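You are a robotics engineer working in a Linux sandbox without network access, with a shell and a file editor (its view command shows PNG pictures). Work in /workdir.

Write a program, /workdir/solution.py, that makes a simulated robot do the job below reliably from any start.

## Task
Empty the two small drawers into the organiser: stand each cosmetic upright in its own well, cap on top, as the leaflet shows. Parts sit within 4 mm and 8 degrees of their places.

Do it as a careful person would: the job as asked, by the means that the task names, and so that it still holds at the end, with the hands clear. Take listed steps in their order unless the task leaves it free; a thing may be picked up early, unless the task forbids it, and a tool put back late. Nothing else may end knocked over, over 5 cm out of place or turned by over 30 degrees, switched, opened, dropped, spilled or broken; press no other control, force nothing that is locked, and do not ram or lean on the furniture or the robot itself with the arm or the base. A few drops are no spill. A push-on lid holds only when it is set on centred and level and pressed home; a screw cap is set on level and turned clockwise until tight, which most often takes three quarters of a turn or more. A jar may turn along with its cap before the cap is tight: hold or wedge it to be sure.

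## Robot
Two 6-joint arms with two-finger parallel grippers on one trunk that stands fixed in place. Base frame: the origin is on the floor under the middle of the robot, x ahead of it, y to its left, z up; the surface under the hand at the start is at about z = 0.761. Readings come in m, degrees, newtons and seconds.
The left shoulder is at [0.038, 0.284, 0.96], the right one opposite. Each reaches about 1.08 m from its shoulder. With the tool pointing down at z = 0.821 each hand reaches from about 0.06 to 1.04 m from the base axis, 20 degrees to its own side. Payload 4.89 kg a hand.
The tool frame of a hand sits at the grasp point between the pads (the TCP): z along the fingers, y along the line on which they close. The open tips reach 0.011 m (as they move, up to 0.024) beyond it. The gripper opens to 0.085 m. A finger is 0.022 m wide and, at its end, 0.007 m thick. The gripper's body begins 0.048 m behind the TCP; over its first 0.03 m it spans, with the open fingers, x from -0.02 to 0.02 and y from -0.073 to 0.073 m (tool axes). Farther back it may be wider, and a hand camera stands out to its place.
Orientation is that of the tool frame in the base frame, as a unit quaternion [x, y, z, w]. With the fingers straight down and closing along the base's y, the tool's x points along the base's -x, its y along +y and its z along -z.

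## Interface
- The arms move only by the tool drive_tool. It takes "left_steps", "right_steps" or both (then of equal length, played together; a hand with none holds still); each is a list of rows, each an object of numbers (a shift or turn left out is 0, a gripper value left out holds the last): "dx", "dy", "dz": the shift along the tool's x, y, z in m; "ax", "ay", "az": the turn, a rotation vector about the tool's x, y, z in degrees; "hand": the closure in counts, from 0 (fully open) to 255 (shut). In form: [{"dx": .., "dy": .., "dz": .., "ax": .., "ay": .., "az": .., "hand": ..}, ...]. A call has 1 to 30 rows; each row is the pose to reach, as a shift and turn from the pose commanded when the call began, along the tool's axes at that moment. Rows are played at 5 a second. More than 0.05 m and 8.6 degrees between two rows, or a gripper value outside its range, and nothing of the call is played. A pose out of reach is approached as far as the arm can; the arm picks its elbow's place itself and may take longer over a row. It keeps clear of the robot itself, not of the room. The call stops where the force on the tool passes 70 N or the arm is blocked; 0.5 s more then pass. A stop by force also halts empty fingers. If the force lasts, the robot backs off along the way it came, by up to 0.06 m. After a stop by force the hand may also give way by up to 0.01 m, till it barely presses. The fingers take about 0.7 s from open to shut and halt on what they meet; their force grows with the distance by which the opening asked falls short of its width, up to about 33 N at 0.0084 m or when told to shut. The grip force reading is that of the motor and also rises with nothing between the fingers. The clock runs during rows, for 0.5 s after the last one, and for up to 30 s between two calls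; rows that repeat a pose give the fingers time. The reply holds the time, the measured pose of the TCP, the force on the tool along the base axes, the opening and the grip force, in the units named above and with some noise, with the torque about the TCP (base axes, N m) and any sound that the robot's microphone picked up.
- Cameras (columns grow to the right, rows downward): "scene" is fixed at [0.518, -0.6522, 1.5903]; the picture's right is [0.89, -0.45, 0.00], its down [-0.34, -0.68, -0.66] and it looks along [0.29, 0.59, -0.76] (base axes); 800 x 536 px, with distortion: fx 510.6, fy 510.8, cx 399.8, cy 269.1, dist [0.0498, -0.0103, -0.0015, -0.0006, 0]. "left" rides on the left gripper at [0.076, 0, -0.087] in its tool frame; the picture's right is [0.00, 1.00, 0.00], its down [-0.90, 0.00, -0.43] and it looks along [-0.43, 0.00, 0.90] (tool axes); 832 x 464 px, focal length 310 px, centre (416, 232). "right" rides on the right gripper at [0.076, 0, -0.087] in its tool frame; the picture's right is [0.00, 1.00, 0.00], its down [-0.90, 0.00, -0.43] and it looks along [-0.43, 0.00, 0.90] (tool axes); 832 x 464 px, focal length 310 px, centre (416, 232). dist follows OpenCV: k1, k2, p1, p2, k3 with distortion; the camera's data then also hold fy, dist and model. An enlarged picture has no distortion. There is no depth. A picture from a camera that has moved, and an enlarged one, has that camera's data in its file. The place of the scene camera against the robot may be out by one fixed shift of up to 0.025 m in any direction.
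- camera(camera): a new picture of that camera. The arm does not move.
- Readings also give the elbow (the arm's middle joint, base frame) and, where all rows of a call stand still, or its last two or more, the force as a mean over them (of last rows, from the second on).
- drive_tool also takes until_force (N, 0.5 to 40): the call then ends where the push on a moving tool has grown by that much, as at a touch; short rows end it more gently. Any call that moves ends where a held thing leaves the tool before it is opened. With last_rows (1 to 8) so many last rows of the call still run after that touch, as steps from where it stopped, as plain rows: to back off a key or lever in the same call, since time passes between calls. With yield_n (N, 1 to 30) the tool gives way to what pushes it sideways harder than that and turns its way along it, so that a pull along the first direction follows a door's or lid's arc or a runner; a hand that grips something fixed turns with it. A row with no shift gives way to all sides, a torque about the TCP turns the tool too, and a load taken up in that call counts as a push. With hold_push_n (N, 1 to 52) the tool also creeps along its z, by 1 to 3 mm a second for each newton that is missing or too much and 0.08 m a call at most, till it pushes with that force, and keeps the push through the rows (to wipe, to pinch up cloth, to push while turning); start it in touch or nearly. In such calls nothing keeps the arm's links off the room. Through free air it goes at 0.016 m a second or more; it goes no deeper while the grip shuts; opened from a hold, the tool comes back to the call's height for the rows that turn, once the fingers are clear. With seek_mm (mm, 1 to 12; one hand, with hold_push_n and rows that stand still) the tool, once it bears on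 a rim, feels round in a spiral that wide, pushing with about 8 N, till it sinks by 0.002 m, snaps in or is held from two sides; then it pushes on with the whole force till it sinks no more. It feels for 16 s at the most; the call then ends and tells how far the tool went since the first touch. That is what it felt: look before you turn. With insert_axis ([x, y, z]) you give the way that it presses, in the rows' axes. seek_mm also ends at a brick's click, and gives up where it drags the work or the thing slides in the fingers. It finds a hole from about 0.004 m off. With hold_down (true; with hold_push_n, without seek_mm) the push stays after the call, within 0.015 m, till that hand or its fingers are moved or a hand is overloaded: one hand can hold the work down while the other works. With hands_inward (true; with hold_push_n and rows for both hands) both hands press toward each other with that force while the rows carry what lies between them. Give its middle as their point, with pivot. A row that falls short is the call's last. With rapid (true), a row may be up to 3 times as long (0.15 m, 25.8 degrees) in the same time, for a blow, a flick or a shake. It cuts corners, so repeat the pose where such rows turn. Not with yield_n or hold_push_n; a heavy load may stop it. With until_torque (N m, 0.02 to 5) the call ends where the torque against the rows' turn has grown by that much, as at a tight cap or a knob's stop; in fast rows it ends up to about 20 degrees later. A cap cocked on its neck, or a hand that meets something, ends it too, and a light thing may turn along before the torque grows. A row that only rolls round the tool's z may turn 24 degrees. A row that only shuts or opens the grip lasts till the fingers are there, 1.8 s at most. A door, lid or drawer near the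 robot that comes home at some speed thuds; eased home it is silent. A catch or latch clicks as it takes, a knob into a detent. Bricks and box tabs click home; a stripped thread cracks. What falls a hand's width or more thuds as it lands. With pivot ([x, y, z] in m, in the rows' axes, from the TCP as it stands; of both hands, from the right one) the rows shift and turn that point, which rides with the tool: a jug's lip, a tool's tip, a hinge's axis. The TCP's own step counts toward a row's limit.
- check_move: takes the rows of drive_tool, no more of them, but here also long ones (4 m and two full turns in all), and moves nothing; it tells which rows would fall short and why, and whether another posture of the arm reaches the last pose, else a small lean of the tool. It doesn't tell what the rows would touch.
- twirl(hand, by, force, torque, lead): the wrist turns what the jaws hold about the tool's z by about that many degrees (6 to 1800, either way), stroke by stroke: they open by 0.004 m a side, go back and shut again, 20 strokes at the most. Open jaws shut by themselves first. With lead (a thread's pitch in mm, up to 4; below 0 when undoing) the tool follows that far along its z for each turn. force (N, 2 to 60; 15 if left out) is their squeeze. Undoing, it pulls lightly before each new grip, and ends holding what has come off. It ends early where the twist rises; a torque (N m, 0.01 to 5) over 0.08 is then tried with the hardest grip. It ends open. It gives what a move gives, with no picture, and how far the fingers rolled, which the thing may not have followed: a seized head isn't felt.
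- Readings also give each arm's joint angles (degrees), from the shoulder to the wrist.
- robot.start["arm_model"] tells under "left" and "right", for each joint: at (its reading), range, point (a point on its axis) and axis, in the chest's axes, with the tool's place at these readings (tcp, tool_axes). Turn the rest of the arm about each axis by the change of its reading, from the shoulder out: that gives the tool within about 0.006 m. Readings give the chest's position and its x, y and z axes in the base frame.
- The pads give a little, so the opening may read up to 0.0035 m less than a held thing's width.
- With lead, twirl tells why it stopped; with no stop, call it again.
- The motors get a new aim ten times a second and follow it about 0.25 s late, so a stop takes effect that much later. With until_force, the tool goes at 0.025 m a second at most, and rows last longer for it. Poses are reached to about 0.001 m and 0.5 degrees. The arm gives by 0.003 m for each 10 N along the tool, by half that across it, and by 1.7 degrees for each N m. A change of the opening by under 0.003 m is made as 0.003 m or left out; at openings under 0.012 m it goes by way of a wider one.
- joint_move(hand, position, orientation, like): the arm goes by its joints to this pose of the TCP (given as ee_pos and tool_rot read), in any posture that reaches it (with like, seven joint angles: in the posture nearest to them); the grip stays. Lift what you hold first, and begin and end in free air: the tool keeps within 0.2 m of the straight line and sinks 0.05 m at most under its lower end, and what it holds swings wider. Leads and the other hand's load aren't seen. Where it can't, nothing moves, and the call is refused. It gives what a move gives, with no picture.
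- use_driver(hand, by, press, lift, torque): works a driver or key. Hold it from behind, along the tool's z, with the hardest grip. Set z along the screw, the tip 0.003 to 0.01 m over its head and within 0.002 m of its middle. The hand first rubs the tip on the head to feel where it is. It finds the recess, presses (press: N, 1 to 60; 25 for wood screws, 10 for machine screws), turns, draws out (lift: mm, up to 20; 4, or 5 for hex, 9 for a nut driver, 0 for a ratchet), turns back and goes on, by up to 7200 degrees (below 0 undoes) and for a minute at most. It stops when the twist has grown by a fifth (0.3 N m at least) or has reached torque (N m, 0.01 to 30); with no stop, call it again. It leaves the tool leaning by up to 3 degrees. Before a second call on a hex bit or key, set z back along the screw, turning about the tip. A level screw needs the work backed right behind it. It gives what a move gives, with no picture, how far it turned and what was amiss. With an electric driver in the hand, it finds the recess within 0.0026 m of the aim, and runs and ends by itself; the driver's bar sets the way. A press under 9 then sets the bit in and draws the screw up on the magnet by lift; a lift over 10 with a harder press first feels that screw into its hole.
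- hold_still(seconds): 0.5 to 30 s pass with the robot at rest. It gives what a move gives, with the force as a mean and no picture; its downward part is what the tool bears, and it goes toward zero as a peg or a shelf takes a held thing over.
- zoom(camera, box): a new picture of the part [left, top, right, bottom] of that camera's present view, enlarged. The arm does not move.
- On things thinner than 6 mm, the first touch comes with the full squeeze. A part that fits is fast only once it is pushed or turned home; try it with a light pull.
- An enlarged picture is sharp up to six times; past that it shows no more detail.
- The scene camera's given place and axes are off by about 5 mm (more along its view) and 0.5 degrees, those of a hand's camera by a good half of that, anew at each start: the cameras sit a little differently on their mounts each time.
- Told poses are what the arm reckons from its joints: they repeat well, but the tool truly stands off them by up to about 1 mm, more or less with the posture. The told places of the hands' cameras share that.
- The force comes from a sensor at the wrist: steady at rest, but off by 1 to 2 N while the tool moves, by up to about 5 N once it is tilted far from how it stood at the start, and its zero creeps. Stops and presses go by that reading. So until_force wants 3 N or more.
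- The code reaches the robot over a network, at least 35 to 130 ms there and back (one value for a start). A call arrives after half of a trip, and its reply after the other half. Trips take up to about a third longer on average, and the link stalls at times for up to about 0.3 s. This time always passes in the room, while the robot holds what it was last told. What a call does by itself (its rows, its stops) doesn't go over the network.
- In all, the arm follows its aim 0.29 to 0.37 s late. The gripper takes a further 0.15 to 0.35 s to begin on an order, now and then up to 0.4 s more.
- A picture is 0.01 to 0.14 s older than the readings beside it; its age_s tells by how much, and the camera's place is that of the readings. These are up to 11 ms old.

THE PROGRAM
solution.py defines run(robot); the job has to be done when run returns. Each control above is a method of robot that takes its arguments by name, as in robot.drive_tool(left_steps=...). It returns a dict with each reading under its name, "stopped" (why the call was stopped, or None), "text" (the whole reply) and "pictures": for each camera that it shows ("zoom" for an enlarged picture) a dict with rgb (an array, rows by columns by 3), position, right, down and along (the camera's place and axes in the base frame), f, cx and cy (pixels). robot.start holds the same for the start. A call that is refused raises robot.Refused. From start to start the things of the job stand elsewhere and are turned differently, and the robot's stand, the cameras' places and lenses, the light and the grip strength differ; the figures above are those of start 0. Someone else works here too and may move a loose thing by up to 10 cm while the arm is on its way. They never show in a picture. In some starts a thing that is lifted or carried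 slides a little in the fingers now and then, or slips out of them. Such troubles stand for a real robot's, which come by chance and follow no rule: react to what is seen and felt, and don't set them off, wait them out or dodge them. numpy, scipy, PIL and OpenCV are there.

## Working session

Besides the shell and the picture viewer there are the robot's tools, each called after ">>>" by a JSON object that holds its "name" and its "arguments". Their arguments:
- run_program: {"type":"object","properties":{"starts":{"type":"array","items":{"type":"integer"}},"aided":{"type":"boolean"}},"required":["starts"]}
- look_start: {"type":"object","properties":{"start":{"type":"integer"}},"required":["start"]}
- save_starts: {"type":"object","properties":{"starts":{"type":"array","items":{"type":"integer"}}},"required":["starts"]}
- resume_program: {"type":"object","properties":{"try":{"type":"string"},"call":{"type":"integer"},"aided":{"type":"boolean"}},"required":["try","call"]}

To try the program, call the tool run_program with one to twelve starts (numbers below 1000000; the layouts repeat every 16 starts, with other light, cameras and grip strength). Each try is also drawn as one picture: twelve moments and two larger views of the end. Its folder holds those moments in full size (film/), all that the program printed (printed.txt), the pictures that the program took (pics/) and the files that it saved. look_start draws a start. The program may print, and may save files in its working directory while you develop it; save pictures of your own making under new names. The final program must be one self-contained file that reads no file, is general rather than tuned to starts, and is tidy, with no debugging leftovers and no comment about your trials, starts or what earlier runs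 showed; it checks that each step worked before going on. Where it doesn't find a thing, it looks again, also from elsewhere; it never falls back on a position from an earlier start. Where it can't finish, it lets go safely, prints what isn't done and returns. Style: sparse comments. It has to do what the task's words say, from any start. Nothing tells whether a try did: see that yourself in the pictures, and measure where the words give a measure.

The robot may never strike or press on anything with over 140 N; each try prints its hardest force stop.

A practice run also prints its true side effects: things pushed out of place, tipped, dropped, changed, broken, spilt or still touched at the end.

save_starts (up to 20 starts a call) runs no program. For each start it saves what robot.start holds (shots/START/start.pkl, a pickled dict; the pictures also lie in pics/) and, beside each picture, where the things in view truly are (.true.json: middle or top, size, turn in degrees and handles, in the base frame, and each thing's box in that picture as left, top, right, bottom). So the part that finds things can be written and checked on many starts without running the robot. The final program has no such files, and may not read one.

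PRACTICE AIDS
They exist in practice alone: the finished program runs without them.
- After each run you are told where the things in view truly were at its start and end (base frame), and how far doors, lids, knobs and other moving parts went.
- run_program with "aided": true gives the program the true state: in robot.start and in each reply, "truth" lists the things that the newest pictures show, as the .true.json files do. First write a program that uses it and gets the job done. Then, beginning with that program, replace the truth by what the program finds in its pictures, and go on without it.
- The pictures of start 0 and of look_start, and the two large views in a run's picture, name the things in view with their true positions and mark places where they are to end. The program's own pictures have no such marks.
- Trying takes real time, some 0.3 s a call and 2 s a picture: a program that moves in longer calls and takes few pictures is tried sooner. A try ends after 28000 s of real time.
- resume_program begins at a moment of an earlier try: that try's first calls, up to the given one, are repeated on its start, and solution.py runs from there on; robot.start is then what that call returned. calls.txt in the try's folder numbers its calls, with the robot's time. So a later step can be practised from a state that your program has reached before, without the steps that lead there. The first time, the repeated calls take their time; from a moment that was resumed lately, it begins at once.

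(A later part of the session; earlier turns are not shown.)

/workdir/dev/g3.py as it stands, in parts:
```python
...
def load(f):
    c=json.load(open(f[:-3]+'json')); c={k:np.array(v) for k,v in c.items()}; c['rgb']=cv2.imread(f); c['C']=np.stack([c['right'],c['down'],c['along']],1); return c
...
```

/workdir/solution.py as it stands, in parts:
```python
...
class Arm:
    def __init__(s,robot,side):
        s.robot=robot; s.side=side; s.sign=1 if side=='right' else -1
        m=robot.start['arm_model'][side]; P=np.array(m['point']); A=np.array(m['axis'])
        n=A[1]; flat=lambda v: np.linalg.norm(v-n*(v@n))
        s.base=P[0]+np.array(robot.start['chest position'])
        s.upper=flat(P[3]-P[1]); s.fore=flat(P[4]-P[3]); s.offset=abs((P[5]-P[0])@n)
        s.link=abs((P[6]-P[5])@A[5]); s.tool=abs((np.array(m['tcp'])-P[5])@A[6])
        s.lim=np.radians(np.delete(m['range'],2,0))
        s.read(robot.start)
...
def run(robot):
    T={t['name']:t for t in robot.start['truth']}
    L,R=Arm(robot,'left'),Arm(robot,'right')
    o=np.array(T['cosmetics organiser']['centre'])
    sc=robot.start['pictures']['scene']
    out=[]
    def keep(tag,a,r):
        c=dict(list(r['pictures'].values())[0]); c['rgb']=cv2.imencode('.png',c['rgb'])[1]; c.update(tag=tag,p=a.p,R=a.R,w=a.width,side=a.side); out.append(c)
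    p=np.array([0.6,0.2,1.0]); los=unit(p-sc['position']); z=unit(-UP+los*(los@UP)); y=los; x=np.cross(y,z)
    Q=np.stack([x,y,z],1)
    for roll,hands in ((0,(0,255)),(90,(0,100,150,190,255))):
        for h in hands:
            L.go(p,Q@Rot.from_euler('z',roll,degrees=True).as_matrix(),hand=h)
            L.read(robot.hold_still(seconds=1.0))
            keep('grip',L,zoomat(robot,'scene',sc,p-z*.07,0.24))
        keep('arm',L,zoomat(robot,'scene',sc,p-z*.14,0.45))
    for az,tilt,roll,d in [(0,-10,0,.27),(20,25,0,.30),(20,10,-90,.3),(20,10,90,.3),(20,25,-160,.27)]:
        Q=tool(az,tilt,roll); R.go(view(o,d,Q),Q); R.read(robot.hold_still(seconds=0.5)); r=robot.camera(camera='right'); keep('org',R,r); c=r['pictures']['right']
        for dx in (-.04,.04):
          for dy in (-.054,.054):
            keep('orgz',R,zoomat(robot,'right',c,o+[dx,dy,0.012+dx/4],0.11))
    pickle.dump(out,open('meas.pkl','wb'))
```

View /workdir/m.png

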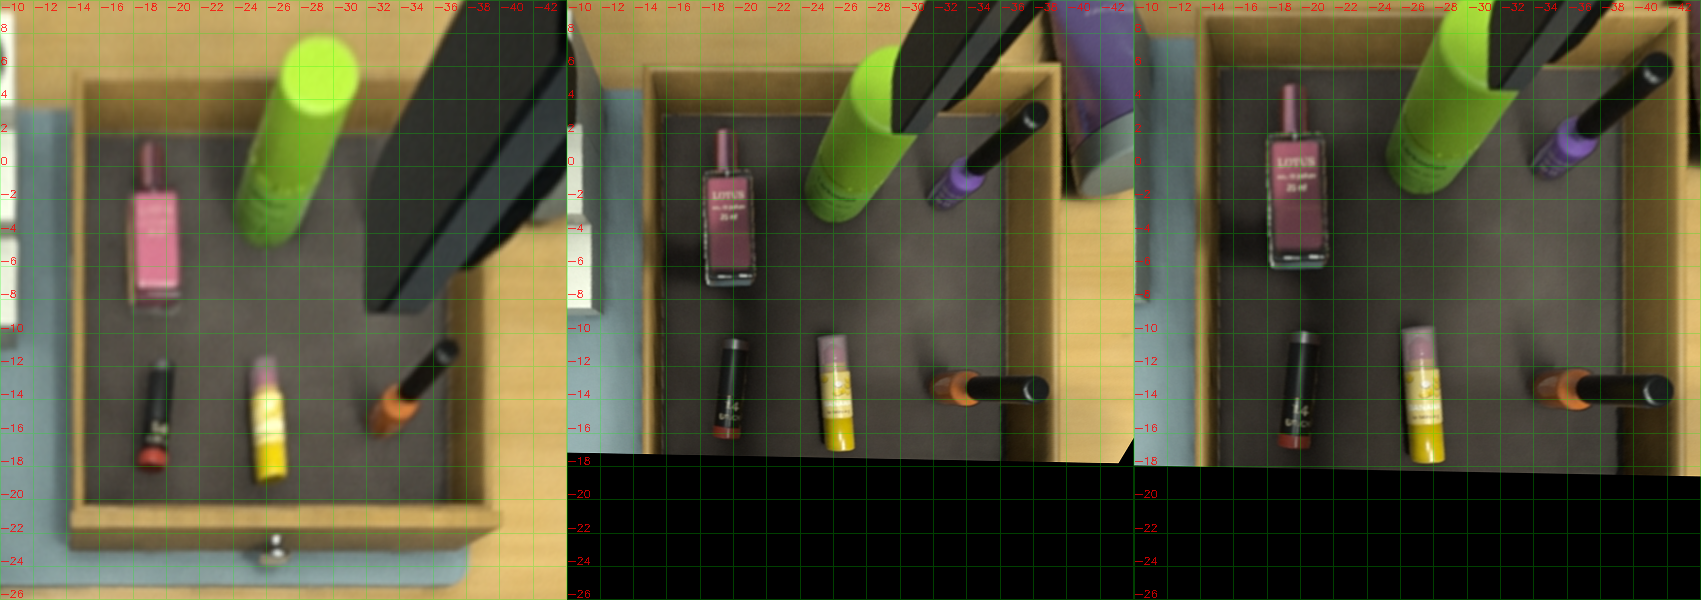

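```bash
cd /workdir
cat > build.sh <<'E'
#!/bin/bash
cd /workdir
python3 - "$@" <<'P'
import sys,glob
parts=[open(f).read().strip('\n') for f in sorted(glob.glob('src/*.py'))]
open('dev/lib.py','w').write('\n\n\n'.join(parts)+'\n')
open('solution.py','w').write('\n\n\n'.join(parts+[open(f).read().strip('\n') for f in sys.argv[1:]])+'\n')
P
E
chmod +x build.sh
cat > src/0_head.py <<'E'
"""Empty the two drawers into the cosmetics organiser, as the leaflet shows.

Poses are 4x4 matrices in the base frame. A cosmetic's own frame sits in the middle of
its foot with z toward the cap; the organiser's sits under its middle with x to the back.
"""
from collections import namedtuple
from functools import cached_property
from itertools import product

import cv2
import numpy as np
from scipy.optimize import least_squares
from scipy.spatial.transform import Rotation

MM = 0.001
DEG = np.pi / 180
UP = np.array([0.0, 0.0, 1.0])
RANDOM = np.random.default_rng(0)
E
cat > src/1_geom.py <<'E'
# ---------------------------------------------------------------- geometry

def dot(a, b):
    return np.einsum("...i,...i->...", a, b)


def norm(v):
    return np.sqrt(dot(v, v))


def unit(v):
    v = np.asarray(v, float)
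    return v / (norm(v)[..., None] + 1e-12)


def vectors(*parts):
    return np.stack(np.broadcast_arrays(*parts), -1).astype(float)


def grid(*axes):
    return [a.ravel() for a in np.meshgrid(*axes, indexing="ij")]


def pose_of(axes, place):
    axes, place = np.asarray(axes), np.asarray(place)
    pose = np.zeros(np.broadcast_shapes(axes.shape[:-2], place.shape[:-1]) + (4, 4))
    pose[..., :3, :3], pose[..., :3, 3], pose[..., 3, 3] = axes, place, 1
    return pose


def turn(rotvec):
    rotvec = np.asarray(rotvec, float)
    axes = Rotation.from_rotvec(rotvec.reshape(-1, 3)).as_matrix()
    return pose_of(axes.reshape(rotvec.shape[:-1] + (3, 3)), np.zeros(3))


def shift(x, y, z):
    return pose_of(np.eye(3), vectors(x, y, z))


def yaw(angle):
    return turn(vectors(0, 0, angle))


def pitch(angle):
    return turn(vectors(0, angle, 0))


def motion(step):
    """The pose made of a shift and a rotation vector, six numbers in all."""
    return pose_of(turn(step[..., 3:])[..., :3, :3], step[..., :3])


def rotvec_of(pose):
    return Rotation.from_matrix(pose[..., :3, :3]).as_rotvec()


def inverse(pose):
    axes = np.swapaxes(pose[..., :3, :3], -1, -2)
    return pose_of(axes, -(axes @ pose[..., :3, 3:])[..., 0])


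def origin(pose):
    return pose[..., :3, 3]


def axis(pose):
    return pose[..., :3, 2]


def moved(pose, by):
    return pose_of(pose[..., :3, :3], origin(pose) + by)


def apply(pose, points):
    return points @ np.swapaxes(pose[..., :3, :3], -1, -2) + pose[..., None, :3, 3]


def lean(pose):
    return np.arccos(np.clip(pose[..., 2, 2], -1, 1))


def heading(vector):
    return np.arctan2(vector[..., 1], vector[..., 0])


# A box whose four upright edges are rounded, up to a cylinder.
Solid = namedtuple("Solid", "pose half rounding")


def block(pose, x, y, z, rounding=0.0):
    spans = np.array([x, y, z], float)
    return Solid(pose @ shift(*spans.mean(1)), np.ptp(spans, axis=1) / 2, rounding)


def clearance(balls, solids, enough=0.03):
    """The least gap, up to enough, between each set of balls (x, y, z, radius) and the solids."""
    flat = balls.reshape(-1, 4)
    gaps = np.full(len(flat), float(enough))
    for solid in solids:
        top = solid.pose[2, 3] + np.abs(solid.pose[2, :3]) @ solid.half
        near = np.flatnonzero(flat[:, 2] - flat[:, 3] < top + enough)
        out = np.abs((flat[near, :3] - origin(solid.pose)) @ solid.pose[:3, :3]) - solid.half
        x, y, z = out[:, 0] + solid.rounding, out[:, 1] + solid.rounding, out[:, 2]
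        side = corner_distance(x, y) - solid.rounding
        gaps[near] = np.minimum(gaps[near], corner_distance(side, z) - flat[near, 3])
    return gaps.reshape(balls.shape[:-1]).min(-1)


def corner_distance(a, b):
    return np.hypot(np.maximum(a, 0), np.maximum(b, 0)) + np.minimum(np.maximum(a, b), 0)


def place_balls(pose, balls):
    centres = apply(pose, balls[..., :3])
    return np.concatenate([centres, np.broadcast_to(balls[..., 3:], centres.shape[:-1] + (1,))], -1)


def hidden(points, eye, solids):
    """Which points have one of the solids between them and the eye."""
    result = np.zeros(points.shape[:-1], bool)
    for solid in solids:
        half = solid.half - np.array([0.12, 0.12, 0]) * solid.rounding
        start = (points - origin(solid.pose)) @ solid.pose[:3, :3]
        ray = (eye - origin(solid.pose)) @ solid.pose[:3, :3] - start + 1e-12
        a, b = (-half - start) / ray, (half - start) / ray
        enter, leave = np.minimum(a, b).max(-1), np.maximum(a, b).min(-1)
        result |= (enter < leave) & (enter > 0) & (enter < 1)
    return result


def optimise(score, start, spread, rounds=12, count=120, about=np.zeros(3)):
    """Cross-entropy search for the best pose near start; spread is per base axis, shift and turn."""
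    pivot = origin(start @ shift(*about))

    def posed(steps):
        return moved(motion(steps * spread) @ moved(start, -pivot), pivot)

    mean, cover = np.zeros(6), np.eye(6)
    weights = np.log(count // 6 + 0.5) - np.log(np.arange(count // 6) + 1)
    weights /= weights.sum()
    for _ in range(rounds):
        steps = mean + RANDOM.standard_normal((count, 6)) @ np.linalg.cholesky(cover).T
        steps[0] = mean
        best = steps[np.argsort(-score(posed(steps)))[:len(weights)]]
        mean, previous = weights @ best, mean
        best = best - (mean + previous) / 2
        cover = 0.35 * cover + 0.65 * (best.T * weights) @ best + 1e-8 * np.eye(6)
    found = posed(mean)
    return found, float(score(found[None])[0])
E
cat > src/3_arm.py <<'E'
# ---------------------------------------------------------------- arms

FULL_OPENING = 0.0853
JOINT_WEIGHTS = np.array([2.5, 2.0, 1.5, 1.0, 1.0, 0.7])


class Trouble(Exception):
    """A step did not work out."""


def tip_reach(opening):
    return np.interp(opening, [0, 0.022, 0.035, 0.052, 0.07, FULL_OPENING],
                     [0.0245, 0.0243, 0.0235, 0.0212, 0.0168, 0.011])


def finger_balls(opening):
    """Both fingers as balls in the tool frame."""
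    # Across, out from the pad's face, back from the tip and radius, in mm.
    finger = [(x, y, 1, 1) for x in (-10, 10) for y in (1, 6)]
    finger += [(x, 3.5, 4, 3.5) for x in (-7.5, 0, 7.5)]
    finger += [(x, 6.5, z, 7) for x in (-5, 5) for z in (12, 20, 28, 36)]
    finger += [(x, y, z, 8) for x in (-11, 0, 11) for y, z in ((8, 44), (16, 47), (24, 50))]
    balls = np.array(finger) * MM
    balls[:, 1] += opening / 2
    balls[:, 2] = tip_reach(opening) - balls[:, 2]
    knuckle = np.array([0, balls[-1, 1], balls[-1, 2], 0.011])
    elbow = np.array([0, 0.042 + 0.1 * opening, -0.055 - 0.35 * opening, 0.013])
    links = [ball + [x, 0, 0, 0] for ball in np.linspace(knuckle, elbow, 4)[1:] for x in (-0.008, 0.008)]
    balls = np.vstack([balls, links])
    return np.vstack([balls, balls * [1, -1, 1, 1]])


# The gripper's body, its camera and the box opposite, as balls in the tool frame.
BODY_BALLS = MM * np.array(
    [(x, y, -59, 11.5) for x in (-10, 0, 10) for y in (-24, -12, 0, 12, 24)]
    + [(0, y, -84, 29) for y in (-16, 16)] + [(0, 0, z, 41) for z in (-110, -135, -160)]
    + [(83, 0, -100, 23), (55, 0, -112, 15)]
    + [(-45, y, z, 20) for y in (-10, 10) for z in (-95, -122)])


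class Arm:
    """One arm, kept in the elbow-up posture in which it starts."""

    def __init__(self, robot, side):
        self.robot, self.side = robot, side
        self.inward = 1 if side == "right" else -1
        self.mirror = np.array([1, self.inward, 1])
        model = robot.start["arm_model"][side]
        point, hinge = np.array(model["point"]), np.array(model["axis"])
        self.base = point[0] + robot.start["chest position"]
        self.upper = norm(np.cross(point[3] - point[1], hinge[1]))
        self.fore = norm(np.cross(point[4] - point[3], hinge[1]))
        self.offset = abs((point[5] - point[0]) @ hinge[1])
        self.wrist = abs((point[6] - point[5]) @ hinge[5])
        self.hand = abs((model["tcp"] - point[5]) @ hinge[6])
        self.limits = (np.delete(model["range"], 2, 0) + [5, -5]) * DEG
        self.limits[4] = 20 * DEG, 160 * DEG
        self.read(robot.start)
        self.asked = self.opening

    def read(self, reply):
        axes = Rotation.from_quat(reply[f"{self.side}_tool_rot"]).as_matrix()
        self.pose = pose_of(axes, reply[f"{self.side}_ee_pos"])
        self.opening = reply[f"{self.side}_width"]
        self.force = np.array(reply[f"{self.side}_ft_force"])

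    def joints(self, pose):
        z, x = axis(pose) * self.mirror, pose[..., :3, 0] * self.mirror
        centre = (origin(pose) - self.base) * self.mirror - self.hand * z
        pan = heading(centre) - np.arcsin(np.minimum(1, self.offset / norm(centre[..., :2])))
        out = vectors(np.cos(pan), np.sin(pan), 0)
        across = np.cross(UP, out)
        link = unit(np.cross(z, across))
        end = centre - self.wrist * link
        r, h = dot(end, out), end[..., 2]
        bend = (r * r + h * h - self.upper ** 2 - self.fore ** 2) / (2 * self.upper * self.fore)
        elbow = np.arccos(np.clip(bend, -1, 1))
        lift = np.arctan2(r, h) - np.arctan2(self.fore * np.sin(elbow), self.upper + self.fore * np.cos(elbow))
        nod = lift + elbow - np.arctan2(-link[..., 2], dot(link, out))
        swing = np.arccos(np.clip(dot(z, across), -1, 1))
        roll = np.arctan2(dot(np.cross(x, link), z), -dot(link, x))
        return vectors(pan, lift, elbow, nod, swing, roll)

    def skeleton(self, joints):
        """The tool's pose, and the points at which the arm bends."""
        pan, lift, elbow, nod, swing, roll = np.moveaxis(joints, -1, 0)[..., None]
        out = vectors(np.cos(pan[..., 0]), np.sin(pan[..., 0]), 0)
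        across = np.cross(UP, out)

        def ray(angle):
            return np.sin(angle) * out + np.cos(angle) * UP

        link = ray(lift + elbow - nod + np.pi / 2)
        z = np.cos(swing) * across - np.sin(swing) * ray(lift + elbow - nod)
        x = -np.cos(roll) * link - np.sin(roll) * np.cross(z, link)
        bones = [self.upper * ray(lift), self.fore * ray(lift + elbow), self.offset * across,
                 self.wrist * link, self.hand * z]
        points = self.base + np.cumsum(bones, 0) * self.mirror
        x, z = x * self.mirror, z * self.mirror
        return pose_of(np.stack([x, np.cross(z, x), z], -1), points[-1]), points

    def slack(self, pose):
        """How far the joints stay from their limits; below zero the pose is out of reach."""
        joints = self.joints(pose)
        return np.minimum(joints - self.limits[:, 0], self.limits[:, 1] - joints).min(-1)

    def link_balls(self, pose):
        points = self.skeleton(self.joints(pose))[1]
        shares = (np.linspace(0, 1, 11), (-0.15, 0.3, 0.6), (-0.2, 0.2, 0.6), (-0.08, 0.06, 0.2))
        centres = np.stack([a + (b - a) * share for a, b, along in zip(points, points[1:], shares)
                            for share in along], -2)
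        return np.concatenate([centres, np.full(centres.shape[:-1] + (1,), 0.05)], -1)

    def balls(self, pose, opening):
        hand = place_balls(pose, np.vstack([finger_balls(opening), BODY_BALLS]))
        return np.concatenate([hand, self.link_balls(pose)], -2)

    def solids(self):
        balls = np.vstack([self.link_balls(self.pose), place_balls(self.pose, BODY_BALLS[-6:])])
        around = [Solid(shift(*ball[:3]), np.full(3, ball[3] + 0.015), ball[3]) for ball in balls]
        return around + [block(self.pose, (-0.055, 0.055), (-0.09, 0.09), (-0.19, 0.04))]

    def sweep(self, start, goal):
        """Poses, a row apart, along which the joints go evenly from start to goal."""
        a, b = self.joints(start), self.joints(goal)
        count = 1
        while True:
            poses = self.skeleton(np.linspace(a, b, count + 1))[0]
            steps = inverse(poses[:-1]) @ poses[1:]
            excess = max(norm(origin(steps)).max() / 0.03, norm(rotvec_of(steps)).max() / (7 * DEG))
            if excess <= 1:
                return np.concatenate([poses[1:-1], goal[None]])
            count = max(count + 1, int(count * excess))

    def line(self, goal, step=0.015, start=None):
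        start = self.pose if start is None else start
        change = inverse(start) @ goal
        whole = np.r_[origin(change), rotvec_of(change)]
        count = int(max(norm(whole[:3]) / step, norm(whole[3:]) / (4 * DEG))) + 1
        return start @ motion(np.linspace(0, 1, count + 1)[1:, None] * whole)

    def drive(self, poses, opening=None, **options):
        """Play the poses and settle at the last one. Returns why the arm stopped early, if it did."""
        poses = np.concatenate([poses, poses[-1:]])
        grip = {}
        if opening is not None:
            self.asked = opening
            grip = {"hand": int(np.clip(round(255 * (1 - opening / FULL_OPENING)), 0, 255))}
        for part in np.array_split(poses, -(-len(poses) // 30)):
            steps = inverse(self.pose) @ part
            numbers = np.hstack([origin(steps), rotvec_of(steps) / DEG]).tolist()
            rows = [dict(zip(("dx", "dy", "dz", "ax", "ay", "az"), row), **grip) for row in numbers]
            reply = self.robot.drive_tool(**{f"{self.side}_steps": rows}, **options)
            self.read(reply)
            if reply["stopped"]:
                return reply["stopped"]
        return None

    def set_opening(self, opening):
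        self.drive(np.array([self.pose] * 2), opening)
E
cat > src/4_view.py <<'E'
# ---------------------------------------------------------------- pictures

def blurred(image, sigma):
    return cv2.GaussianBlur(image, (0, 0), sigma)


def sample(image, pixels):
    spots = np.asarray(pixels, np.float32).reshape(-1, pixels.shape[-2], 2)
    values = [cv2.remap(image, spots[i:i + 30000], None, cv2.INTER_LINEAR, borderMode=cv2.BORDER_REPLICATE)
              for i in range(0, len(spots), 30000)]
    return np.concatenate(values).reshape(pixels.shape[:-1] + image.shape[2:])


def told_pose(picture):
    axes = np.stack([picture["right"], picture["down"], picture["along"]], 1)
    return pose_of(Rotation.from_matrix(axes).as_matrix(), picture["position"])


class Camera:
    def __init__(self, robot, name, arm=None):
        self.robot, self.name, self.arm = robot, name, arm
        self.first = robot.start["pictures"][name]
        self.seat = told_pose(self.first) if arm is None else inverse(arm.pose) @ told_pose(self.first)
        self.mount_error = np.zeros(6)
        self.mount_doubt = np.repeat([0.003, 0.3 * DEG] if arm else [0.015, 0.5 * DEG], 3)
        self.white = np.ones(3, np.float32)

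    def pose(self):
        return (self.arm.pose @ self.seat if self.arm else self.seat) @ motion(self.mount_error)

    def box(self, points):
        """The part of the camera's view that holds the points, or None if they are out of it."""
        size = np.array(self.first["rgb"].shape[1::-1], float)
        local = apply(inverse(self.pose()), points)
        flat = np.clip(local[:, :2] / np.maximum(local[:, 2:], 0.01), -3, 3)
        flat *= 1 + self.first.get("dist", [0])[0] * dot(flat, flat)[:, None]
        pixels = flat * self.first["f"] + [self.first["cx"], self.first["cy"]]
        low, high = np.maximum(pixels.min(0), 0), np.minimum(pixels.max(0), size)
        if (high - low < 8).any():
            return None
        half = size / 2 * np.clip(((high - low) / size).max(), 1 / 6, 1)
        middle = np.clip((low + high) / 2, half, size - half)
        return np.clip(np.r_[middle - half, middle + half].round(), 0, np.tile(size, 2)).astype(int).tolist()


class View:
    """One picture, with the balls of the robot that may stand in front of things."""

    def __init__(self, camera, picture, balls):
        self.camera, self.rgb, self.balls = camera, np.asarray(picture["rgb"]), balls
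        self.told = told_pose(picture)
        self.focal = np.array([picture["f"], picture.get("fy", picture["f"])])
        self.centre = np.array([picture["cx"], picture["cy"]]) - 0.5
        self.size = np.array(self.rgb.shape[1::-1])
        self.mount()

    def mount(self):
        self.pose = self.told @ motion(self.camera.mount_error)

    @property
    def eye(self):
        return origin(self.pose)

    def project(self, points, pose=None):
        pose = self.pose if pose is None else pose
        local = (points - origin(pose)) @ pose[:3, :3]
        return self.centre + self.focal * local[..., :2] / np.maximum(local[..., 2:], 0.005)

    def ray(self, pixel):
        return unit(self.pose[:3, :3] @ np.r_[(pixel - self.centre) / self.focal, 1])

    def scale(self, point):
        """Pixels to the metre at that point."""
        return self.focal[0] / max((point - self.eye) @ axis(self.pose), 0.05)

    def across(self, points, tangents):
        """Where edges through the points appear, and their normals in the picture."""
        pixels = self.project(points)
        along = unit(self.project(points + 1e-4 * tangents) - pixels)
        return pixels, vectors(along[..., 1], -along[..., 0])

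    def free(self, point):
        """A mask of the pixels in which the robot hides nothing as far away as the point."""
        mask = np.ones(self.rgb.shape[:2], np.uint8)
        local = apply(inverse(self.pose), self.balls[:, :3])
        before = (local[:, 2] > self.balls[:, 3]) & (norm(local) - self.balls[:, 3] < norm(point - self.eye))
        angles = np.linspace(0, 2 * np.pi, 12, endpoint=False)[:, None]
        for ball in self.balls[before]:
            sight = unit(ball[:3] - self.eye)
            side = unit(np.cross(sight, self.pose[:3, 1]))
            rim = np.cos(angles) * side + np.sin(angles) * np.cross(sight, side)
            outline = self.project(ball[:3] + (ball[3] + 0.0015) * rim)
            cv2.fillConvexPoly(mask, np.clip(outline, -9999, 9999).astype(np.int32), 0)
        mask[:2] = mask[-2:] = mask[:, :2] = mask[:, -2:] = 0
        return mask.astype(np.float32)

    @cached_property
    def logs(self):
        return np.log(blurred(self.rgb.astype(np.float32), 0.8) + 12)

    @cached_property
    def whiteness(self):
        return self.logs.min(2)

    @cached_property
    def woodness(self):
        return self.logs[..., 0] - self.logs[..., 2]
E
cat > src/5_fixtures.py <<'E'
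# ---------------------------------------------------------------- organiser, drawers and leaflet

# Points on edges, the way across each toward its darker side, and the way along it.
Edges = namedtuple("Edges", "points outward along")


def rectangle(half_x, half_y, count):
    share = (np.arange(count) + 0.5) / count * 2 - 1
    points = [vectors(s * half_x, share * half_y, 0) for s in (1, -1)]
    points += [vectors(share * half_x, s * half_y, 0) for s in (1, -1)]
    outward = np.repeat([[1.0, 0, 0], [-1, 0, 0], [0, 1, 0], [0, -1, 0]], count, 0)
    return np.vstack(points), outward


def circle(radius, count):
    angles = (np.arange(count) + 0.5) * 2 * np.pi / count
    outward = vectors(np.cos(angles), np.sin(angles), 0)
    return radius * outward, outward


def edges_of(points, outward):
    return Edges(points, outward, np.cross(outward, UP))


def organiser_edges():
    """The rims of the wells, then the outline of the tiers, and how many of them are rims."""
    points, outward = [], []
    for item in ITEMS:
        half = item.half + WELL_PLAY + CHAMFER
        rim, normals = circle(half[0], 16) if item.round else rectangle(*half, 4)
        points.append(rim + item.well + WELL_DEPTH * UP)
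        outward.append(-normals)
    rims = sum(map(len, points))
    outline, normals = rectangle(1.5 * PITCH, 2 * PITCH, 24)
    outline[:, 2] = np.take(TIERS, np.clip((1.5 - outline[:, 0] / PITCH).astype(int), 0, 2))
    return edges_of(np.vstack(points + [outline]), np.vstack(outward + [normals])), rims


def organiser_solids(pose):
    return [block(pose, ((0.5 - row) * PITCH, (1.5 - row) * PITCH), (-2 * PITCH, 2 * PITCH), (0, top))
            for row, top in enumerate(TIERS)]


def drawer_walls(pose):
    x, y = DRAWER_HALF
    height = (-DRAWER_FLOOR, DRAWER_RIM)
    return [block(pose, (x, x + WALL), (-y - WALL, y + WALL), height),
            block(pose, (-x, x), (y, y + WALL), height),
            block(pose, (-x, x), (-y - WALL, -y), height),
            block(pose, (-x - 0.012, -x), (-y - 0.01, y + 0.01), (-DRAWER_FLOOR, DRAWER_FRONT)),
            block(pose, (-x - 0.03, -x - 0.012), (-0.01, 0.01), (0.008, 0.03))]


def drawer_edges(pose, eye):
    """Where the lining ends, as seen from the eye: at a far wall's foot or a near wall's rim."""
    points, outward = rectangle(*DRAWER_HALF, 16)
    near = dot(apply(inverse(pose), eye[None]) - points, outward) > 0
    points[:, 2] = near * np.where(outward[:, 0] < 0, DRAWER_FRONT, DRAWER_RIM)
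    return edges_of(points, -outward)


def contrast_score(views, channel, edges_in, reach, near):
    """A score for poses: how surely the channel falls across the edges, within reach of them."""
    prepared = [(view, blurred(getattr(view, channel), max(0.5, 0.5 * reach * view.scale(near))),
                 view.free(near), edges_in(view)) for view in views]

    def score(poses):
        total = seen = whole = 0
        for view, image, free, edges in prepared:
            inner = view.project(apply(poses, edges.points - reach * edges.outward))
            outer = view.project(apply(poses, edges.points + reach * edges.outward))
            weight = sample(free, inner) * sample(free, outer)
            total = total + (weight * np.tanh((sample(image, inner) - sample(image, outer)) / 0.35)).sum(-1)
            seen, whole = seen + weight.sum(-1), whole + len(edges.points)
        return total / (0.8 * seen + 0.2 * whole)

    return score


def align(views, channel, edges_in, guesses, spread, reaches):
    """The best of the guesses, refined from coarse to fine, and its score."""
    near = origin(guesses).mean(0)
    scores = [contrast_score(views, channel, edges_in, reach, near) for reach in reaches]
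    rating = np.concatenate([scores[0](part) for part in np.array_split(guesses, len(guesses) // 2000 + 1)])
    results = []
    for _ in range(3):
        pose = guesses[rating.argmax()]
        rating[norm(origin(guesses) - origin(pose)) < 0.03] = -np.inf
        for score, reach in zip(scores, reaches):
            pose, value = optimise(score, pose, np.array(spread) * reach / reaches[0], rounds=10, count=90)
        results.append((pose, value))
    return max(results, key=lambda result: result[1])


def guess_organiser(views):
    edges, rims = organiser_edges()
    outline = Edges(*(part[rims + 1::3] for part in edges))
    x, y, angle = grid(np.arange(0.6, 1.1, 0.015), np.arange(-0.5, 0.5, 0.015), np.arange(-30, 31, 10) * DEG)
    return align(views, "whiteness", lambda view: outline, shift(x, y, ROUGH_HEIGHT) @ yaw(angle),
                 [0.01, 0.01, 0, 0, 0, 5 * DEG], (0.014, 0.008))[0]


def find_drawer(views, organiser, side):
    x, y, angle = grid(np.arange(-0.25, 0.15, 0.015), side * np.arange(0.23, 0.45, 0.015),
                       np.arange(-24, 25, 8) * DEG)
    guesses = organiser @ shift(x, y, DRAWER_FLOOR) @ yaw(angle)
    spread = [0.01, 0.01, 0, 0, 0, 4 * DEG]
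    rough = align(views, "woodness", lambda view: drawer_edges(guesses[len(guesses) // 2], view.eye),
                  guesses, spread, (0.012, 0.006))[0]
    return align(views, "woodness", lambda view: drawer_edges(rough, view.eye),
                 rough[None], spread, (0.008, 0.004, 0.002))


def find_leaflet(views, organiser):
    edges = edges_of(*rectangle(*LEAFLET_HALF, 10))
    x, y, z, angle, slope = RANDOM.uniform([0.15, -0.2, 0.15, -25 * DEG, 45 * DEG],
                                           [0.40, 0.2, 0.35, 25 * DEG, 75 * DEG], (20000, 5)).T
    guesses = organiser @ shift(x, y, z) @ yaw(angle) @ pitch(-slope)
    return align(views, "whiteness", lambda view: edges, guesses,
                 [0.02, 0.02, 0.02, 3 * DEG, 6 * DEG, 6 * DEG], (0.025, 0.012, 0.006, 0.003))


def match_organiser(view, camera_pose, organiser, reach, solids):
    """Pair the organiser's edges with those in the picture, within reach pixels."""
    edges, rims = organiser_edges()
    points = apply(organiser, edges.points)
    pixels = view.project(points, camera_pose)
    normals = view.across(points, edges.along @ organiser[:3, :3].T)[1]
    # A chamfer shows as two edges close together.
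    lower = view.project(apply(organiser, edges.points + CHAMFER * (edges.outward - UP)), camera_pose)
    gap = np.maximum(dot(lower - pixels, normals), 0) * (np.arange(len(points)) < rims)
    offsets = np.arange(-reach, reach + 0.01, 0.2)

    def fall(at):
        before, after = (sample(view.whiteness, pixels[:, None] + (at + s)[..., None] * normals[:, None])
                         for s in (-0.7, 0.7))
        return np.sqrt(np.maximum(np.exp(before) - np.exp(after), 0))

    strength = fall(offsets[None]) + fall(offsets + gap[:, None])
    best = strength.argmax(1)
    visible = (sample(view.free(origin(organiser)), pixels) > 0.9) & ~hidden(points, view.eye, solids)
    good = visible & (strength.max(1) > 3) & (best > 0) & (best < len(offsets) - 1)
    found = pixels + offsets[best, None] * normals
    return edges.points[good], found[good], normals[good], int(visible.sum())


def misfit(view, camera_pose, organiser, match):
    points, found, normals, _ = match
    return dot(view.project(apply(organiser, points), camera_pose) - found, normals)


def register(view, organiser, doubt, solids=()):
    """Fit the organiser to one picture, given the doubt in its pose.

    Returns the pose that it seems to have, the matched edges and the share of edges that agree.
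    """
    scale = view.scale(origin(organiser))
    step = np.zeros(6)
    for reach in np.geomspace(max(3 * MM * scale, 4), 2.5, 4):
        match = match_organiser(view, view.pose, organiser @ motion(step * doubt), reach, solids)

        def residuals(s):
            return np.r_[misfit(view, view.pose, organiser @ motion(s * doubt), match), s]

        step = least_squares(residuals, step, loss="cauchy", f_scale=reach / 3, max_nfev=15).x
    pose = organiser @ motion(step * doubt)
    agreeing = (np.abs(misfit(view, view.pose, pose, match)) < max(0.8, 0.4 * MM * scale)).sum()
    return pose, match, agreeing / max(match[3], 30)


def acquire(view, guess, solids=()):
    """Register the organiser in a picture from a guess that may be centimetres out."""
    edges = Edges(*(part[::2] for part in organiser_edges()[0]))
    span = np.arange(-0.04, 0.041, 0.005)
    x, y, angle = grid(span, span, np.arange(-9, 10, 3) * DEG)
    pose = align([view], "whiteness", lambda _: edges, guess @ shift(x, y, 0) @ yaw(angle),
                 [0.005, 0.005, 0.005, 0, 0, 2 * DEG], (0.005, 0.003))[0]
    return register(view, pose, np.repeat([0.01, 1 * DEG], 3), solids)


def calibrate(matches, organiser):
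    """Solve for the organiser's pose and for how each camera sits on its mount."""
    cameras = list(dict.fromkeys(view.camera for view, _ in matches))

    def unpack(numbers):
        errors = {c: numbers[4 + 6 * i:10 + 6 * i] * c.mount_doubt for i, c in enumerate(cameras)}
        return organiser @ shift(*numbers[:3] * MM) @ yaw(numbers[3] * DEG), errors

    def residuals(numbers):
        pose, errors = unpack(numbers)
        return np.concatenate([misfit(view, view.told @ motion(errors[view.camera]), pose, match)
                               for view, match in matches] + [numbers[4:] * 0.2] * 25)

    fit = least_squares(residuals, np.zeros(4 + 6 * len(cameras)), loss="soft_l1", f_scale=0.5)
    pose, errors = unpack(fit.x)
    for camera, error in errors.items():
        camera.mount_error = error
    for view, _ in matches:
        view.mount()
    return pose


def balance(view, organiser):
    """Take the camera's white from the organiser's top."""
    row, y = grid(np.arange(3), np.array([-1.1, -0.9, -0.1, 0.1, 0.9, 1.1]) * PITCH)
    points = np.vstack([vectors((1 - row + x) * PITCH, y, np.take(TIERS, row)) for x in (-0.4, 0.4)])
    pixels = view.project(apply(organiser, points))
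    colours = sample(blurred(view.rgb.astype(np.float32), 2), pixels)
    usable = (colours.max(1) < 245) & (colours.min(1) > 70) & (sample(view.free(origin(organiser)), pixels) > 0.9)
    return colours[usable] / colours[usable].mean(1, keepdims=True)
E
cat > src/2_items.py <<'E'
# ---------------------------------------------------------------- what the things are like

ROUGH_HEIGHT = 0.765
PITCH, TIERS = 0.054, (0.056, 0.041, 0.026)
WELL_DEPTH, WELL_PLAY, CHAMFER = 0.02, 0.001, 0.0012
DRAWER_HALF, WALL = (0.13, 0.12), 0.008
DRAWER_FLOOR, DRAWER_RIM, DRAWER_FRONT = 0.005, 0.033, 0.041
LEAFLET_HALF = (0.15, 0.2)


class Item:
    def __init__(self, name, row, column, half):
        self.name = name
        self.well = np.array([(1 - row) * PITCH, (1.5 - column) * PITCH, TIERS[row] - WELL_DEPTH])
        self.half = np.array(half) * MM
        self.round = half[0] == half[1]


ITEMS = [Item('x', i // 4, i % 4, h) for i, h in enumerate([(21.8, 21.8), (9, 16), (9, 16), (21.8, 21.8)] + [(12, 12)] * 3 + [(11, 11)] + [(9.3, 9.3)] * 3 + [(9.2, 9.2)])]
E
./build.sh; cat > dev/t0.py <<'E'
import sys,pickle,json,time; sys.path.insert(0,'dev')
from lib import *
np.set_printoptions(precision=1,suppress=True,linewidth=150)
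class R: pass
for s in range(16):
    r=R(); r.start=pickle.load(open(f'shots/{s}/start.pkl','rb'))
    arms={n:Arm(r,n) for n in('left','right')}
    a=arms['left']; assert np.allclose(a.skeleton(a.joints(a.pose@pitch(.3)@yaw(1)))[0],a.pose@pitch(.3)@yaw(1),atol=1e-6)
    balls=np.vstack([a.balls(a.pose,a.opening) for a in arms.values()])
    V=[View(Camera(r,n,arms.get(n)),r.start['pictures'][n],balls) for n in('scene','left','right')]
    t=time.time(); o=guess_organiser(V)
    T=[t for t in json.load(open(f'shots/{s}/pics/000_scene.true.json'))['things'] if 'organiser' in t['name']][0]
    p,m,sh=acquire(V[0],o)
    print(s,(origin(o)-T['centre']+.028*UP)*1e3,round(heading(o[:3,0])/DEG-T['yaw']-90,1),(origin(p)-T['centre']+.028*UP)*1e3,round(sh,2),round(time.time()-t,1))
    if s==0: cv2.imwrite('m.png',np.hstack([(v.rgb*(.5+.5*v.free(origin(o))[...,None])+(1-v.free(origin(o))[...,None])*[90,0,0])[:464,:,::-1] for v in V[:2]]))
E
python3 dev/t0.py; grep -h -o '"name": "organiser leaflet[^}]*' -r shots runs | head -2
```

```text
0 [ 4.  -1.2 -2. ] 1.5 [-5.  -5.7  7.7] 0.99 0.5
1 [-2.6  6.8  4. ] 1.7 [-7.1 -2.2 15.6] 0.99 0.4
2 [  0.3 -10.6  -2. ] -0.6 [ 1.4 -5.8 16.5] 0.99 0.4
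3 [14.6 -3.7 -6. ] -0.3 [  9.7 -23.7  10.2] 0.99 0.4
4 [ 4.9 -1.5  5. ] 0.1 [14.5 -1.  -6.2] 1.0 0.4
5 [  5.8 -10.6  -3. ] 1.4 [2.5 9.8 7.6] 1.0 0.5
6 [ 5.7 -7.7 -3. ] -1.0 [1.8 2.8 7.4] 1.0 0.4
7 [ 15.7  -1.4 -10. ] -0.6 [ 9.7  6.3 -1. ] 1.0 0.5
8 [ 6.7 -8.  -9. ] 1.3 [ 0.4 17.3  1.3] 1.0 0.4
9 [ 5.8 -1.3 -0. ] 0.5 [9.7 5.  4.9] 0.98 0.4
10 [10.4  5.7 -9. ] 0.4 [ 2.5 -9.   4.2] 1.0 0.4
11 [-7.4  3.6 -1. ] 0.1 [-16.4   2.1   2.5] 1.0 0.4
12 [2.9 1.7 6. ] -1.0 [12.3 -7.4 -9.1] 1.0 0.4
13 [29.6 -0.8 -2. ] -0.1 [ 17.2 -13.3  14. ] 0.99 0.4
14 [  9.6 -29.8  -5. ] 0.4 [  5.9 -16.    7.1] 0.99 0.4
15 [3.7 2.7 2. ] -0.9 [ 1.8 -6.3 13.3] 0.99 0.4[ WARN:0@0.861] global loadsave.cpp:1063 imwrite_ Unsupported depth image for selected encoder is fallbacked to CV_8U.
```

View /workdir/m.png

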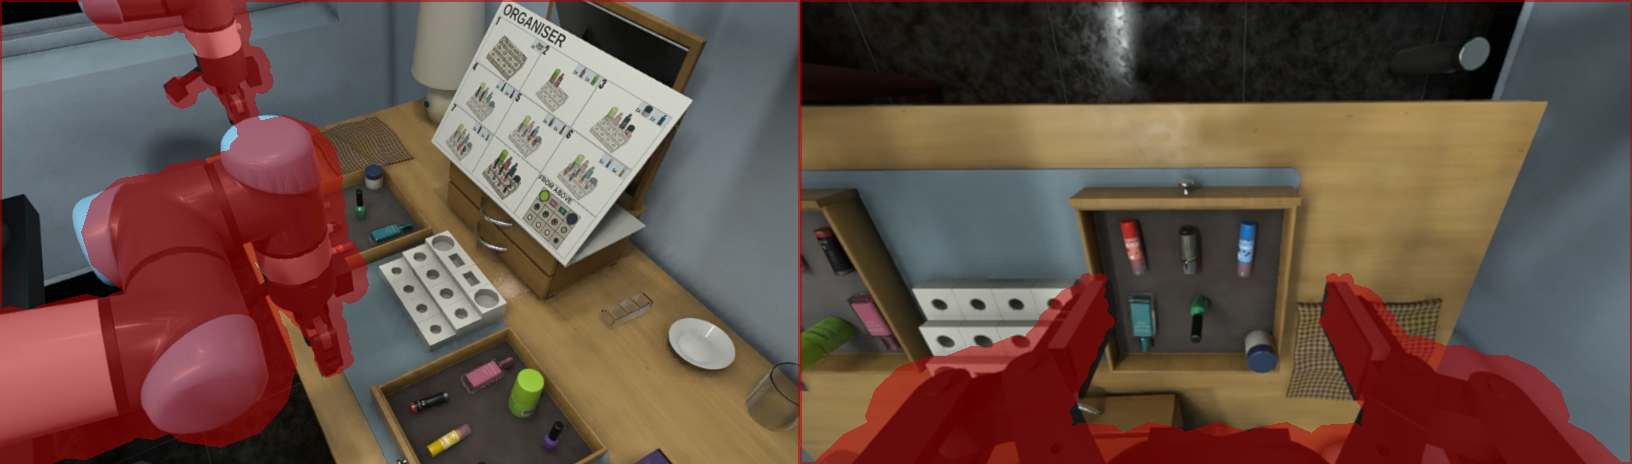

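```bash
cd /workdir; python3 - <<'E'
s=open('src/3_arm.py').read()
s=s.replace("""    finger += [(x, 3.5, 4, 3.5) for x in (-7.5, 0, 7.5)]
""","""    finger += [(0, 3.5, 4, 3.5)] + [(x, 3, z, 3.5) for x in (-8, 8) for z in (4, 11, 18, 26, 34)]
""").replace("(-0.08, 0.06, 0.2))","(-0.1, 0.05, 0.2))").replace("(-0.2, 0.2, 0.6)","(-0.25, 0.2, 0.6)")
open('src/3_arm.py','w').write(s)
E
cat > src/7_cell.py <<'E'
# ---------------------------------------------------------------- moving and looking about

class Cell:
    """The robot and what it knows of the table."""

    def __init__(self, robot):
        self.robot = robot
        self.arms = [Arm(robot, "left"), Arm(robot, "right")]
        self.scene = Camera(robot, "scene")
        self.camera = {arm: Camera(robot, arm.side, arm) for arm in self.arms}
        self.organiser = None
        self.drawers, self.rest = {}, {}
        self.floors, self.furniture = [], []
        self.where = {}

    def other(self, arm):
        return self.arms[arm is self.arms[0]]

    def robot_balls(self):
        return np.vstack([arm.balls(arm.pose, arm.opening) for arm in self.arms])

    def fixtures(self):
        return organiser_solids(self.organiser) + [wall for pose in self.drawers.values() for wall in drawer_walls(pose)]

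    def things(self, but=None):
        return [solid for item, pose in self.where.items() if item is not but for solid in item.solids(pose)]

    def obstacles(self, but=None):
        return self.fixtures() + self.furniture + self.things(but)

    def picture(self, camera, points):
        box = camera.box(points)
        if box is None:
            return []
        reply = self.robot.zoom(camera=camera.name, box=box)
        return [View(camera, reply["pictures"]["zoom"], self.robot_balls())]

    def route(self, arm, goal, opening, load=None, item=None):
        """Poses that lead to the goal through free air; load is what the hand holds, as balls."""
        solids = self.obstacles(item) + self.floors + self.other(arm).solids()

        def gaps(poses):
            balls = arm.balls(poses, opening)
            if load is not None:
                balls = np.concatenate([balls, place_balls(poses, load)], -2)
            return clearance(balls, solids)

        def detour(pose, lift, back):
            return moved(pose, lift * UP + back * unit((arm.base - origin(pose)) * [1, 1, 0]))

        ends = np.array([arm.pose, goal])
        end_gaps = gaps(ends) - 0.002
        top = origin(ends)[:, 2].max()
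        ways = [[]] + [[detour(pose, top - pose[2, 3] + lift, back) for pose in ends] for lift, back in
                       sorted(product((0, 0.03, 0.06, 0.1, 0.16), (0, 0.04, 0.09, 0.16, 0.25)), key=sum)]
        best = (-0.008, None)
        for way in ways:
            stops = [arm.pose] + [pose for pose in way if arm.slack(pose) > 0] + [goal]
            poses = np.concatenate([arm.sweep(a, b) for a, b in zip(stops, stops[1:])])
            from_ends = norm(origin(poses)[:, None] - origin(ends))
            spare = (gaps(poses) - np.minimum(0.018, (end_gaps + 0.15 * from_ends).min(1))).min()
            if spare >= 0:
                return poses
            best = max(best, (spare, poses), key=lambda option: option[0])
        if best[1] is None or gaps(best[1]).min() < min(0.003, end_gaps.min()):
            raise Trouble(f"no free way for the {arm.side} arm")
        return best[1]

    def travel(self, arm, goal, opening=None, load=None, item=None):
        change = inverse(arm.pose) @ goal
        there = norm(origin(change)) < 0.003 and norm(rotvec_of(change)) < 1 * DEG
        if there and (opening is None or abs(opening - arm.opening) < 0.003):
            return
        stopped = arm.drive(self.route(arm, goal, max(arm.opening, opening or 0), load, item), opening)
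        if stopped:
            raise Trouble(f"the {arm.side} arm stopped: {stopped}")

    def viewpoint(self, arm, target, distance, tilt, roll=0.0, bearing=None):
        """A clear pose that aims the arm's camera at the target, as near as can be to the one described."""
        bearing = heading(target - arm.base) if bearing is None else bearing
        off = np.array(grid(np.arange(-40, 41, 10) * DEG, np.arange(-20, 41, 5) * DEG, [-0.05, 0, 0.05, 0.1]))
        poses = yaw(bearing + off[0]) @ pitch(np.pi - tilt - off[1]) @ yaw(roll)
        eyes = poses @ self.camera[arm].seat
        poses = moved(poses, target - origin(eyes) - (distance + off[2])[:, None] * axis(eyes))
        order = np.argsort(norm(off.T * [1, 1, 5]))
        poses = poses[order[arm.slack(poses[order]) > 8 * DEG]]
        solids = self.obstacles() + self.floors + self.other(arm).solids()
        for first in range(0, len(poses), 20):
            some = poses[first:first + 20]
            clear = clearance(arm.balls(some, FULL_OPENING), solids) > 0.025
            if clear.any():
                return some[clear.argmax()]
        raise Trouble(f"no place to look from for the {arm.side} arm")

    def spot(self, x, y, z=0.0):
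        return origin(self.organiser @ shift(x, y, z))

    def region(self, x, y, z=(0.0, 0.06)):
        return self.spot(*grid(x, y, z))

    def find_organiser(self):
        """Locate the organiser from several sides, which also tells how the cameras are mounted."""
        cameras = [self.scene, *self.camera.values()]
        self.organiser = guess_organiser([View(camera, camera.first, self.robot_balls()) for camera in cameras])
        # Until the table is mapped, the hands stay well above it and in front of the leaflet.
        self.furniture = [block(self.organiser, (-0.32, 0.6), (-1, 1), (-0.1, 0.11)),
                          block(self.organiser, (0.12, 0.6), (-1, 1), (0, 0.6))]
        matches = []

        def look(camera):
            for view in self.picture(camera, self.region((-0.11, 0.11), (-0.14, 0.14), (0.01, 0.06))):
                seen, match, share = acquire(view, self.organiser)
                print(camera.name, 'share', round(share, 2), len(match[0]))
                if share > 0.6:
                    if not matches:
                        self.organiser = shift(*origin(seen)) @ yaw(heading(seen[:3, 0]))
                    matches.append((view, match))

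        for arm in self.arms:
            self.travel(arm, self.viewpoint(arm, self.spot(-0.1, -arm.inward * 0.36), 0.46, 5 * DEG, bearing=0))
        for arm in self.arms:
            away = arm.pose
            for tilt, roll in ((5, 0), (15, 80), (15, -80)):
                self.travel(arm, self.viewpoint(arm, self.spot(0, 0, 0.04), 0.33, tilt * DEG, arm.inward * roll * DEG))
                look(self.camera[arm])
            self.rest[arm] = self.viewpoint(arm, self.spot(-0.02, 0, 0.04), 0.48, 30 * DEG,
                                            bearing=heading(self.organiser[:3, 0]) + arm.inward * 58 * DEG)
            self.travel(arm, self.rest[arm])
            look(self.camera[arm])
            self.travel(arm, away)
        look(self.scene)
        if any(sum(view.camera is camera for view, _ in matches) < 2 for camera in cameras[1:]):
            raise Trouble("the organiser was not found")
        for _ in range(2):
            self.organiser = calibrate(matches, self.organiser)
            matches = [(view, match_organiser(view, view.pose, self.organiser, 3, ())) for view, _ in matches]
        for camera in cameras:
            whites = [white for view, _ in matches if view.camera is camera for white in balance(view, self.organiser)]
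            if len(whites) > 2:
                camera.white = np.median(whites, 0)
        self.matches = matches
E
cat > dev/h_collect.py <<'E'
import pickle, time
np.set_printoptions(precision=2,suppress=True,linewidth=170)
def pack(v):
    return dict(cam=v.camera.name,err=v.camera.mount_error,white=v.camera.white,png=cv2.imencode('.png',v.rgb)[1],told=v.told,focal=v.focal,centre=v.centre,balls=v.balls.astype(np.float32))
class Spy:
    def __init__(s,r): s.r=r; s.start=r.start; s.Refused=r.Refused; s.truth={}; s.note(r.start)
    def note(s,rep):
        for t in rep.get('truth',[]): s.truth[t['name']+(str(t['centre'][1]>-.12) if 'drawer' in t['name'] else '')]=t
    def __getattr__(s,n):
        def f(**k):
            rep=getattr(s.r,n)(**k); s.note(rep); return rep
        return f
def run(robot):
    t0=time.time(); robot=Spy(robot)
    c=Cell(robot); c.find_organiser()
    print(origin(c.organiser)*1e3,heading(c.organiser[:3,0])/DEG)
    for cam in [c.scene,*c.camera.values()]: print(cam.name,cam.mount_error[:3]*1e3,cam.mount_error[3:]/DEG,cam.white)
    print([round(float(np.median(abs(misfit(v,v.pose,c.organiser,m)))/v.scale(origin(c.organiser))*1e3),2) for v,m in c.matches])
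    out={'org':c.organiser,'cal':[pack(v) for v,_ in c.matches]}
    out['leaf']=[pack(v) for v in c.picture(c.scene,c.region((0.15,0.4),(-.3,.35),(0,.45)))]
    for arm in c.arms:
        s=-arm.inward; reg=c.region((-0.23,0.15),(s*0.12,s*0.42),(0,0.04)); V=[]
        for tilt,roll,b in ((0,0,0),(10,0,-s*50)):
            c.travel(arm,c.viewpoint(arm,c.spot(-0.02,s*0.27),0.42,tilt*DEG,roll*DEG,b*DEG)); V+=c.picture(c.camera[arm],reg)
        c.travel(arm,c.rest[arm]); out[arm.side]=[pack(v) for v in V]
        out['leaf']+=[pack(v) for v in c.picture(c.camera[arm],c.region((0.15,0.4),(-.3,.35),(0,.45)))]
    for arm in c.arms:
        s=-arm.inward; out[arm.side]+=[pack(v) for v in c.picture(c.scene,c.region((-0.23,0.15),(s*0.12,s*0.42),(0,0.04)))]
    out['read']=[pack(v) for v in c.picture(c.scene,c.region((0.2,0.24),(-.1,.1),(.15,.21)))]
    out['truth']=robot.truth; print(robot.truth.get('organiser leaflet'),time.time()-t0)
    pickle.dump(out,open('survey.pkl','wb'))
E
./build.sh dev/h_collect.py
```

```text
(no output)
```

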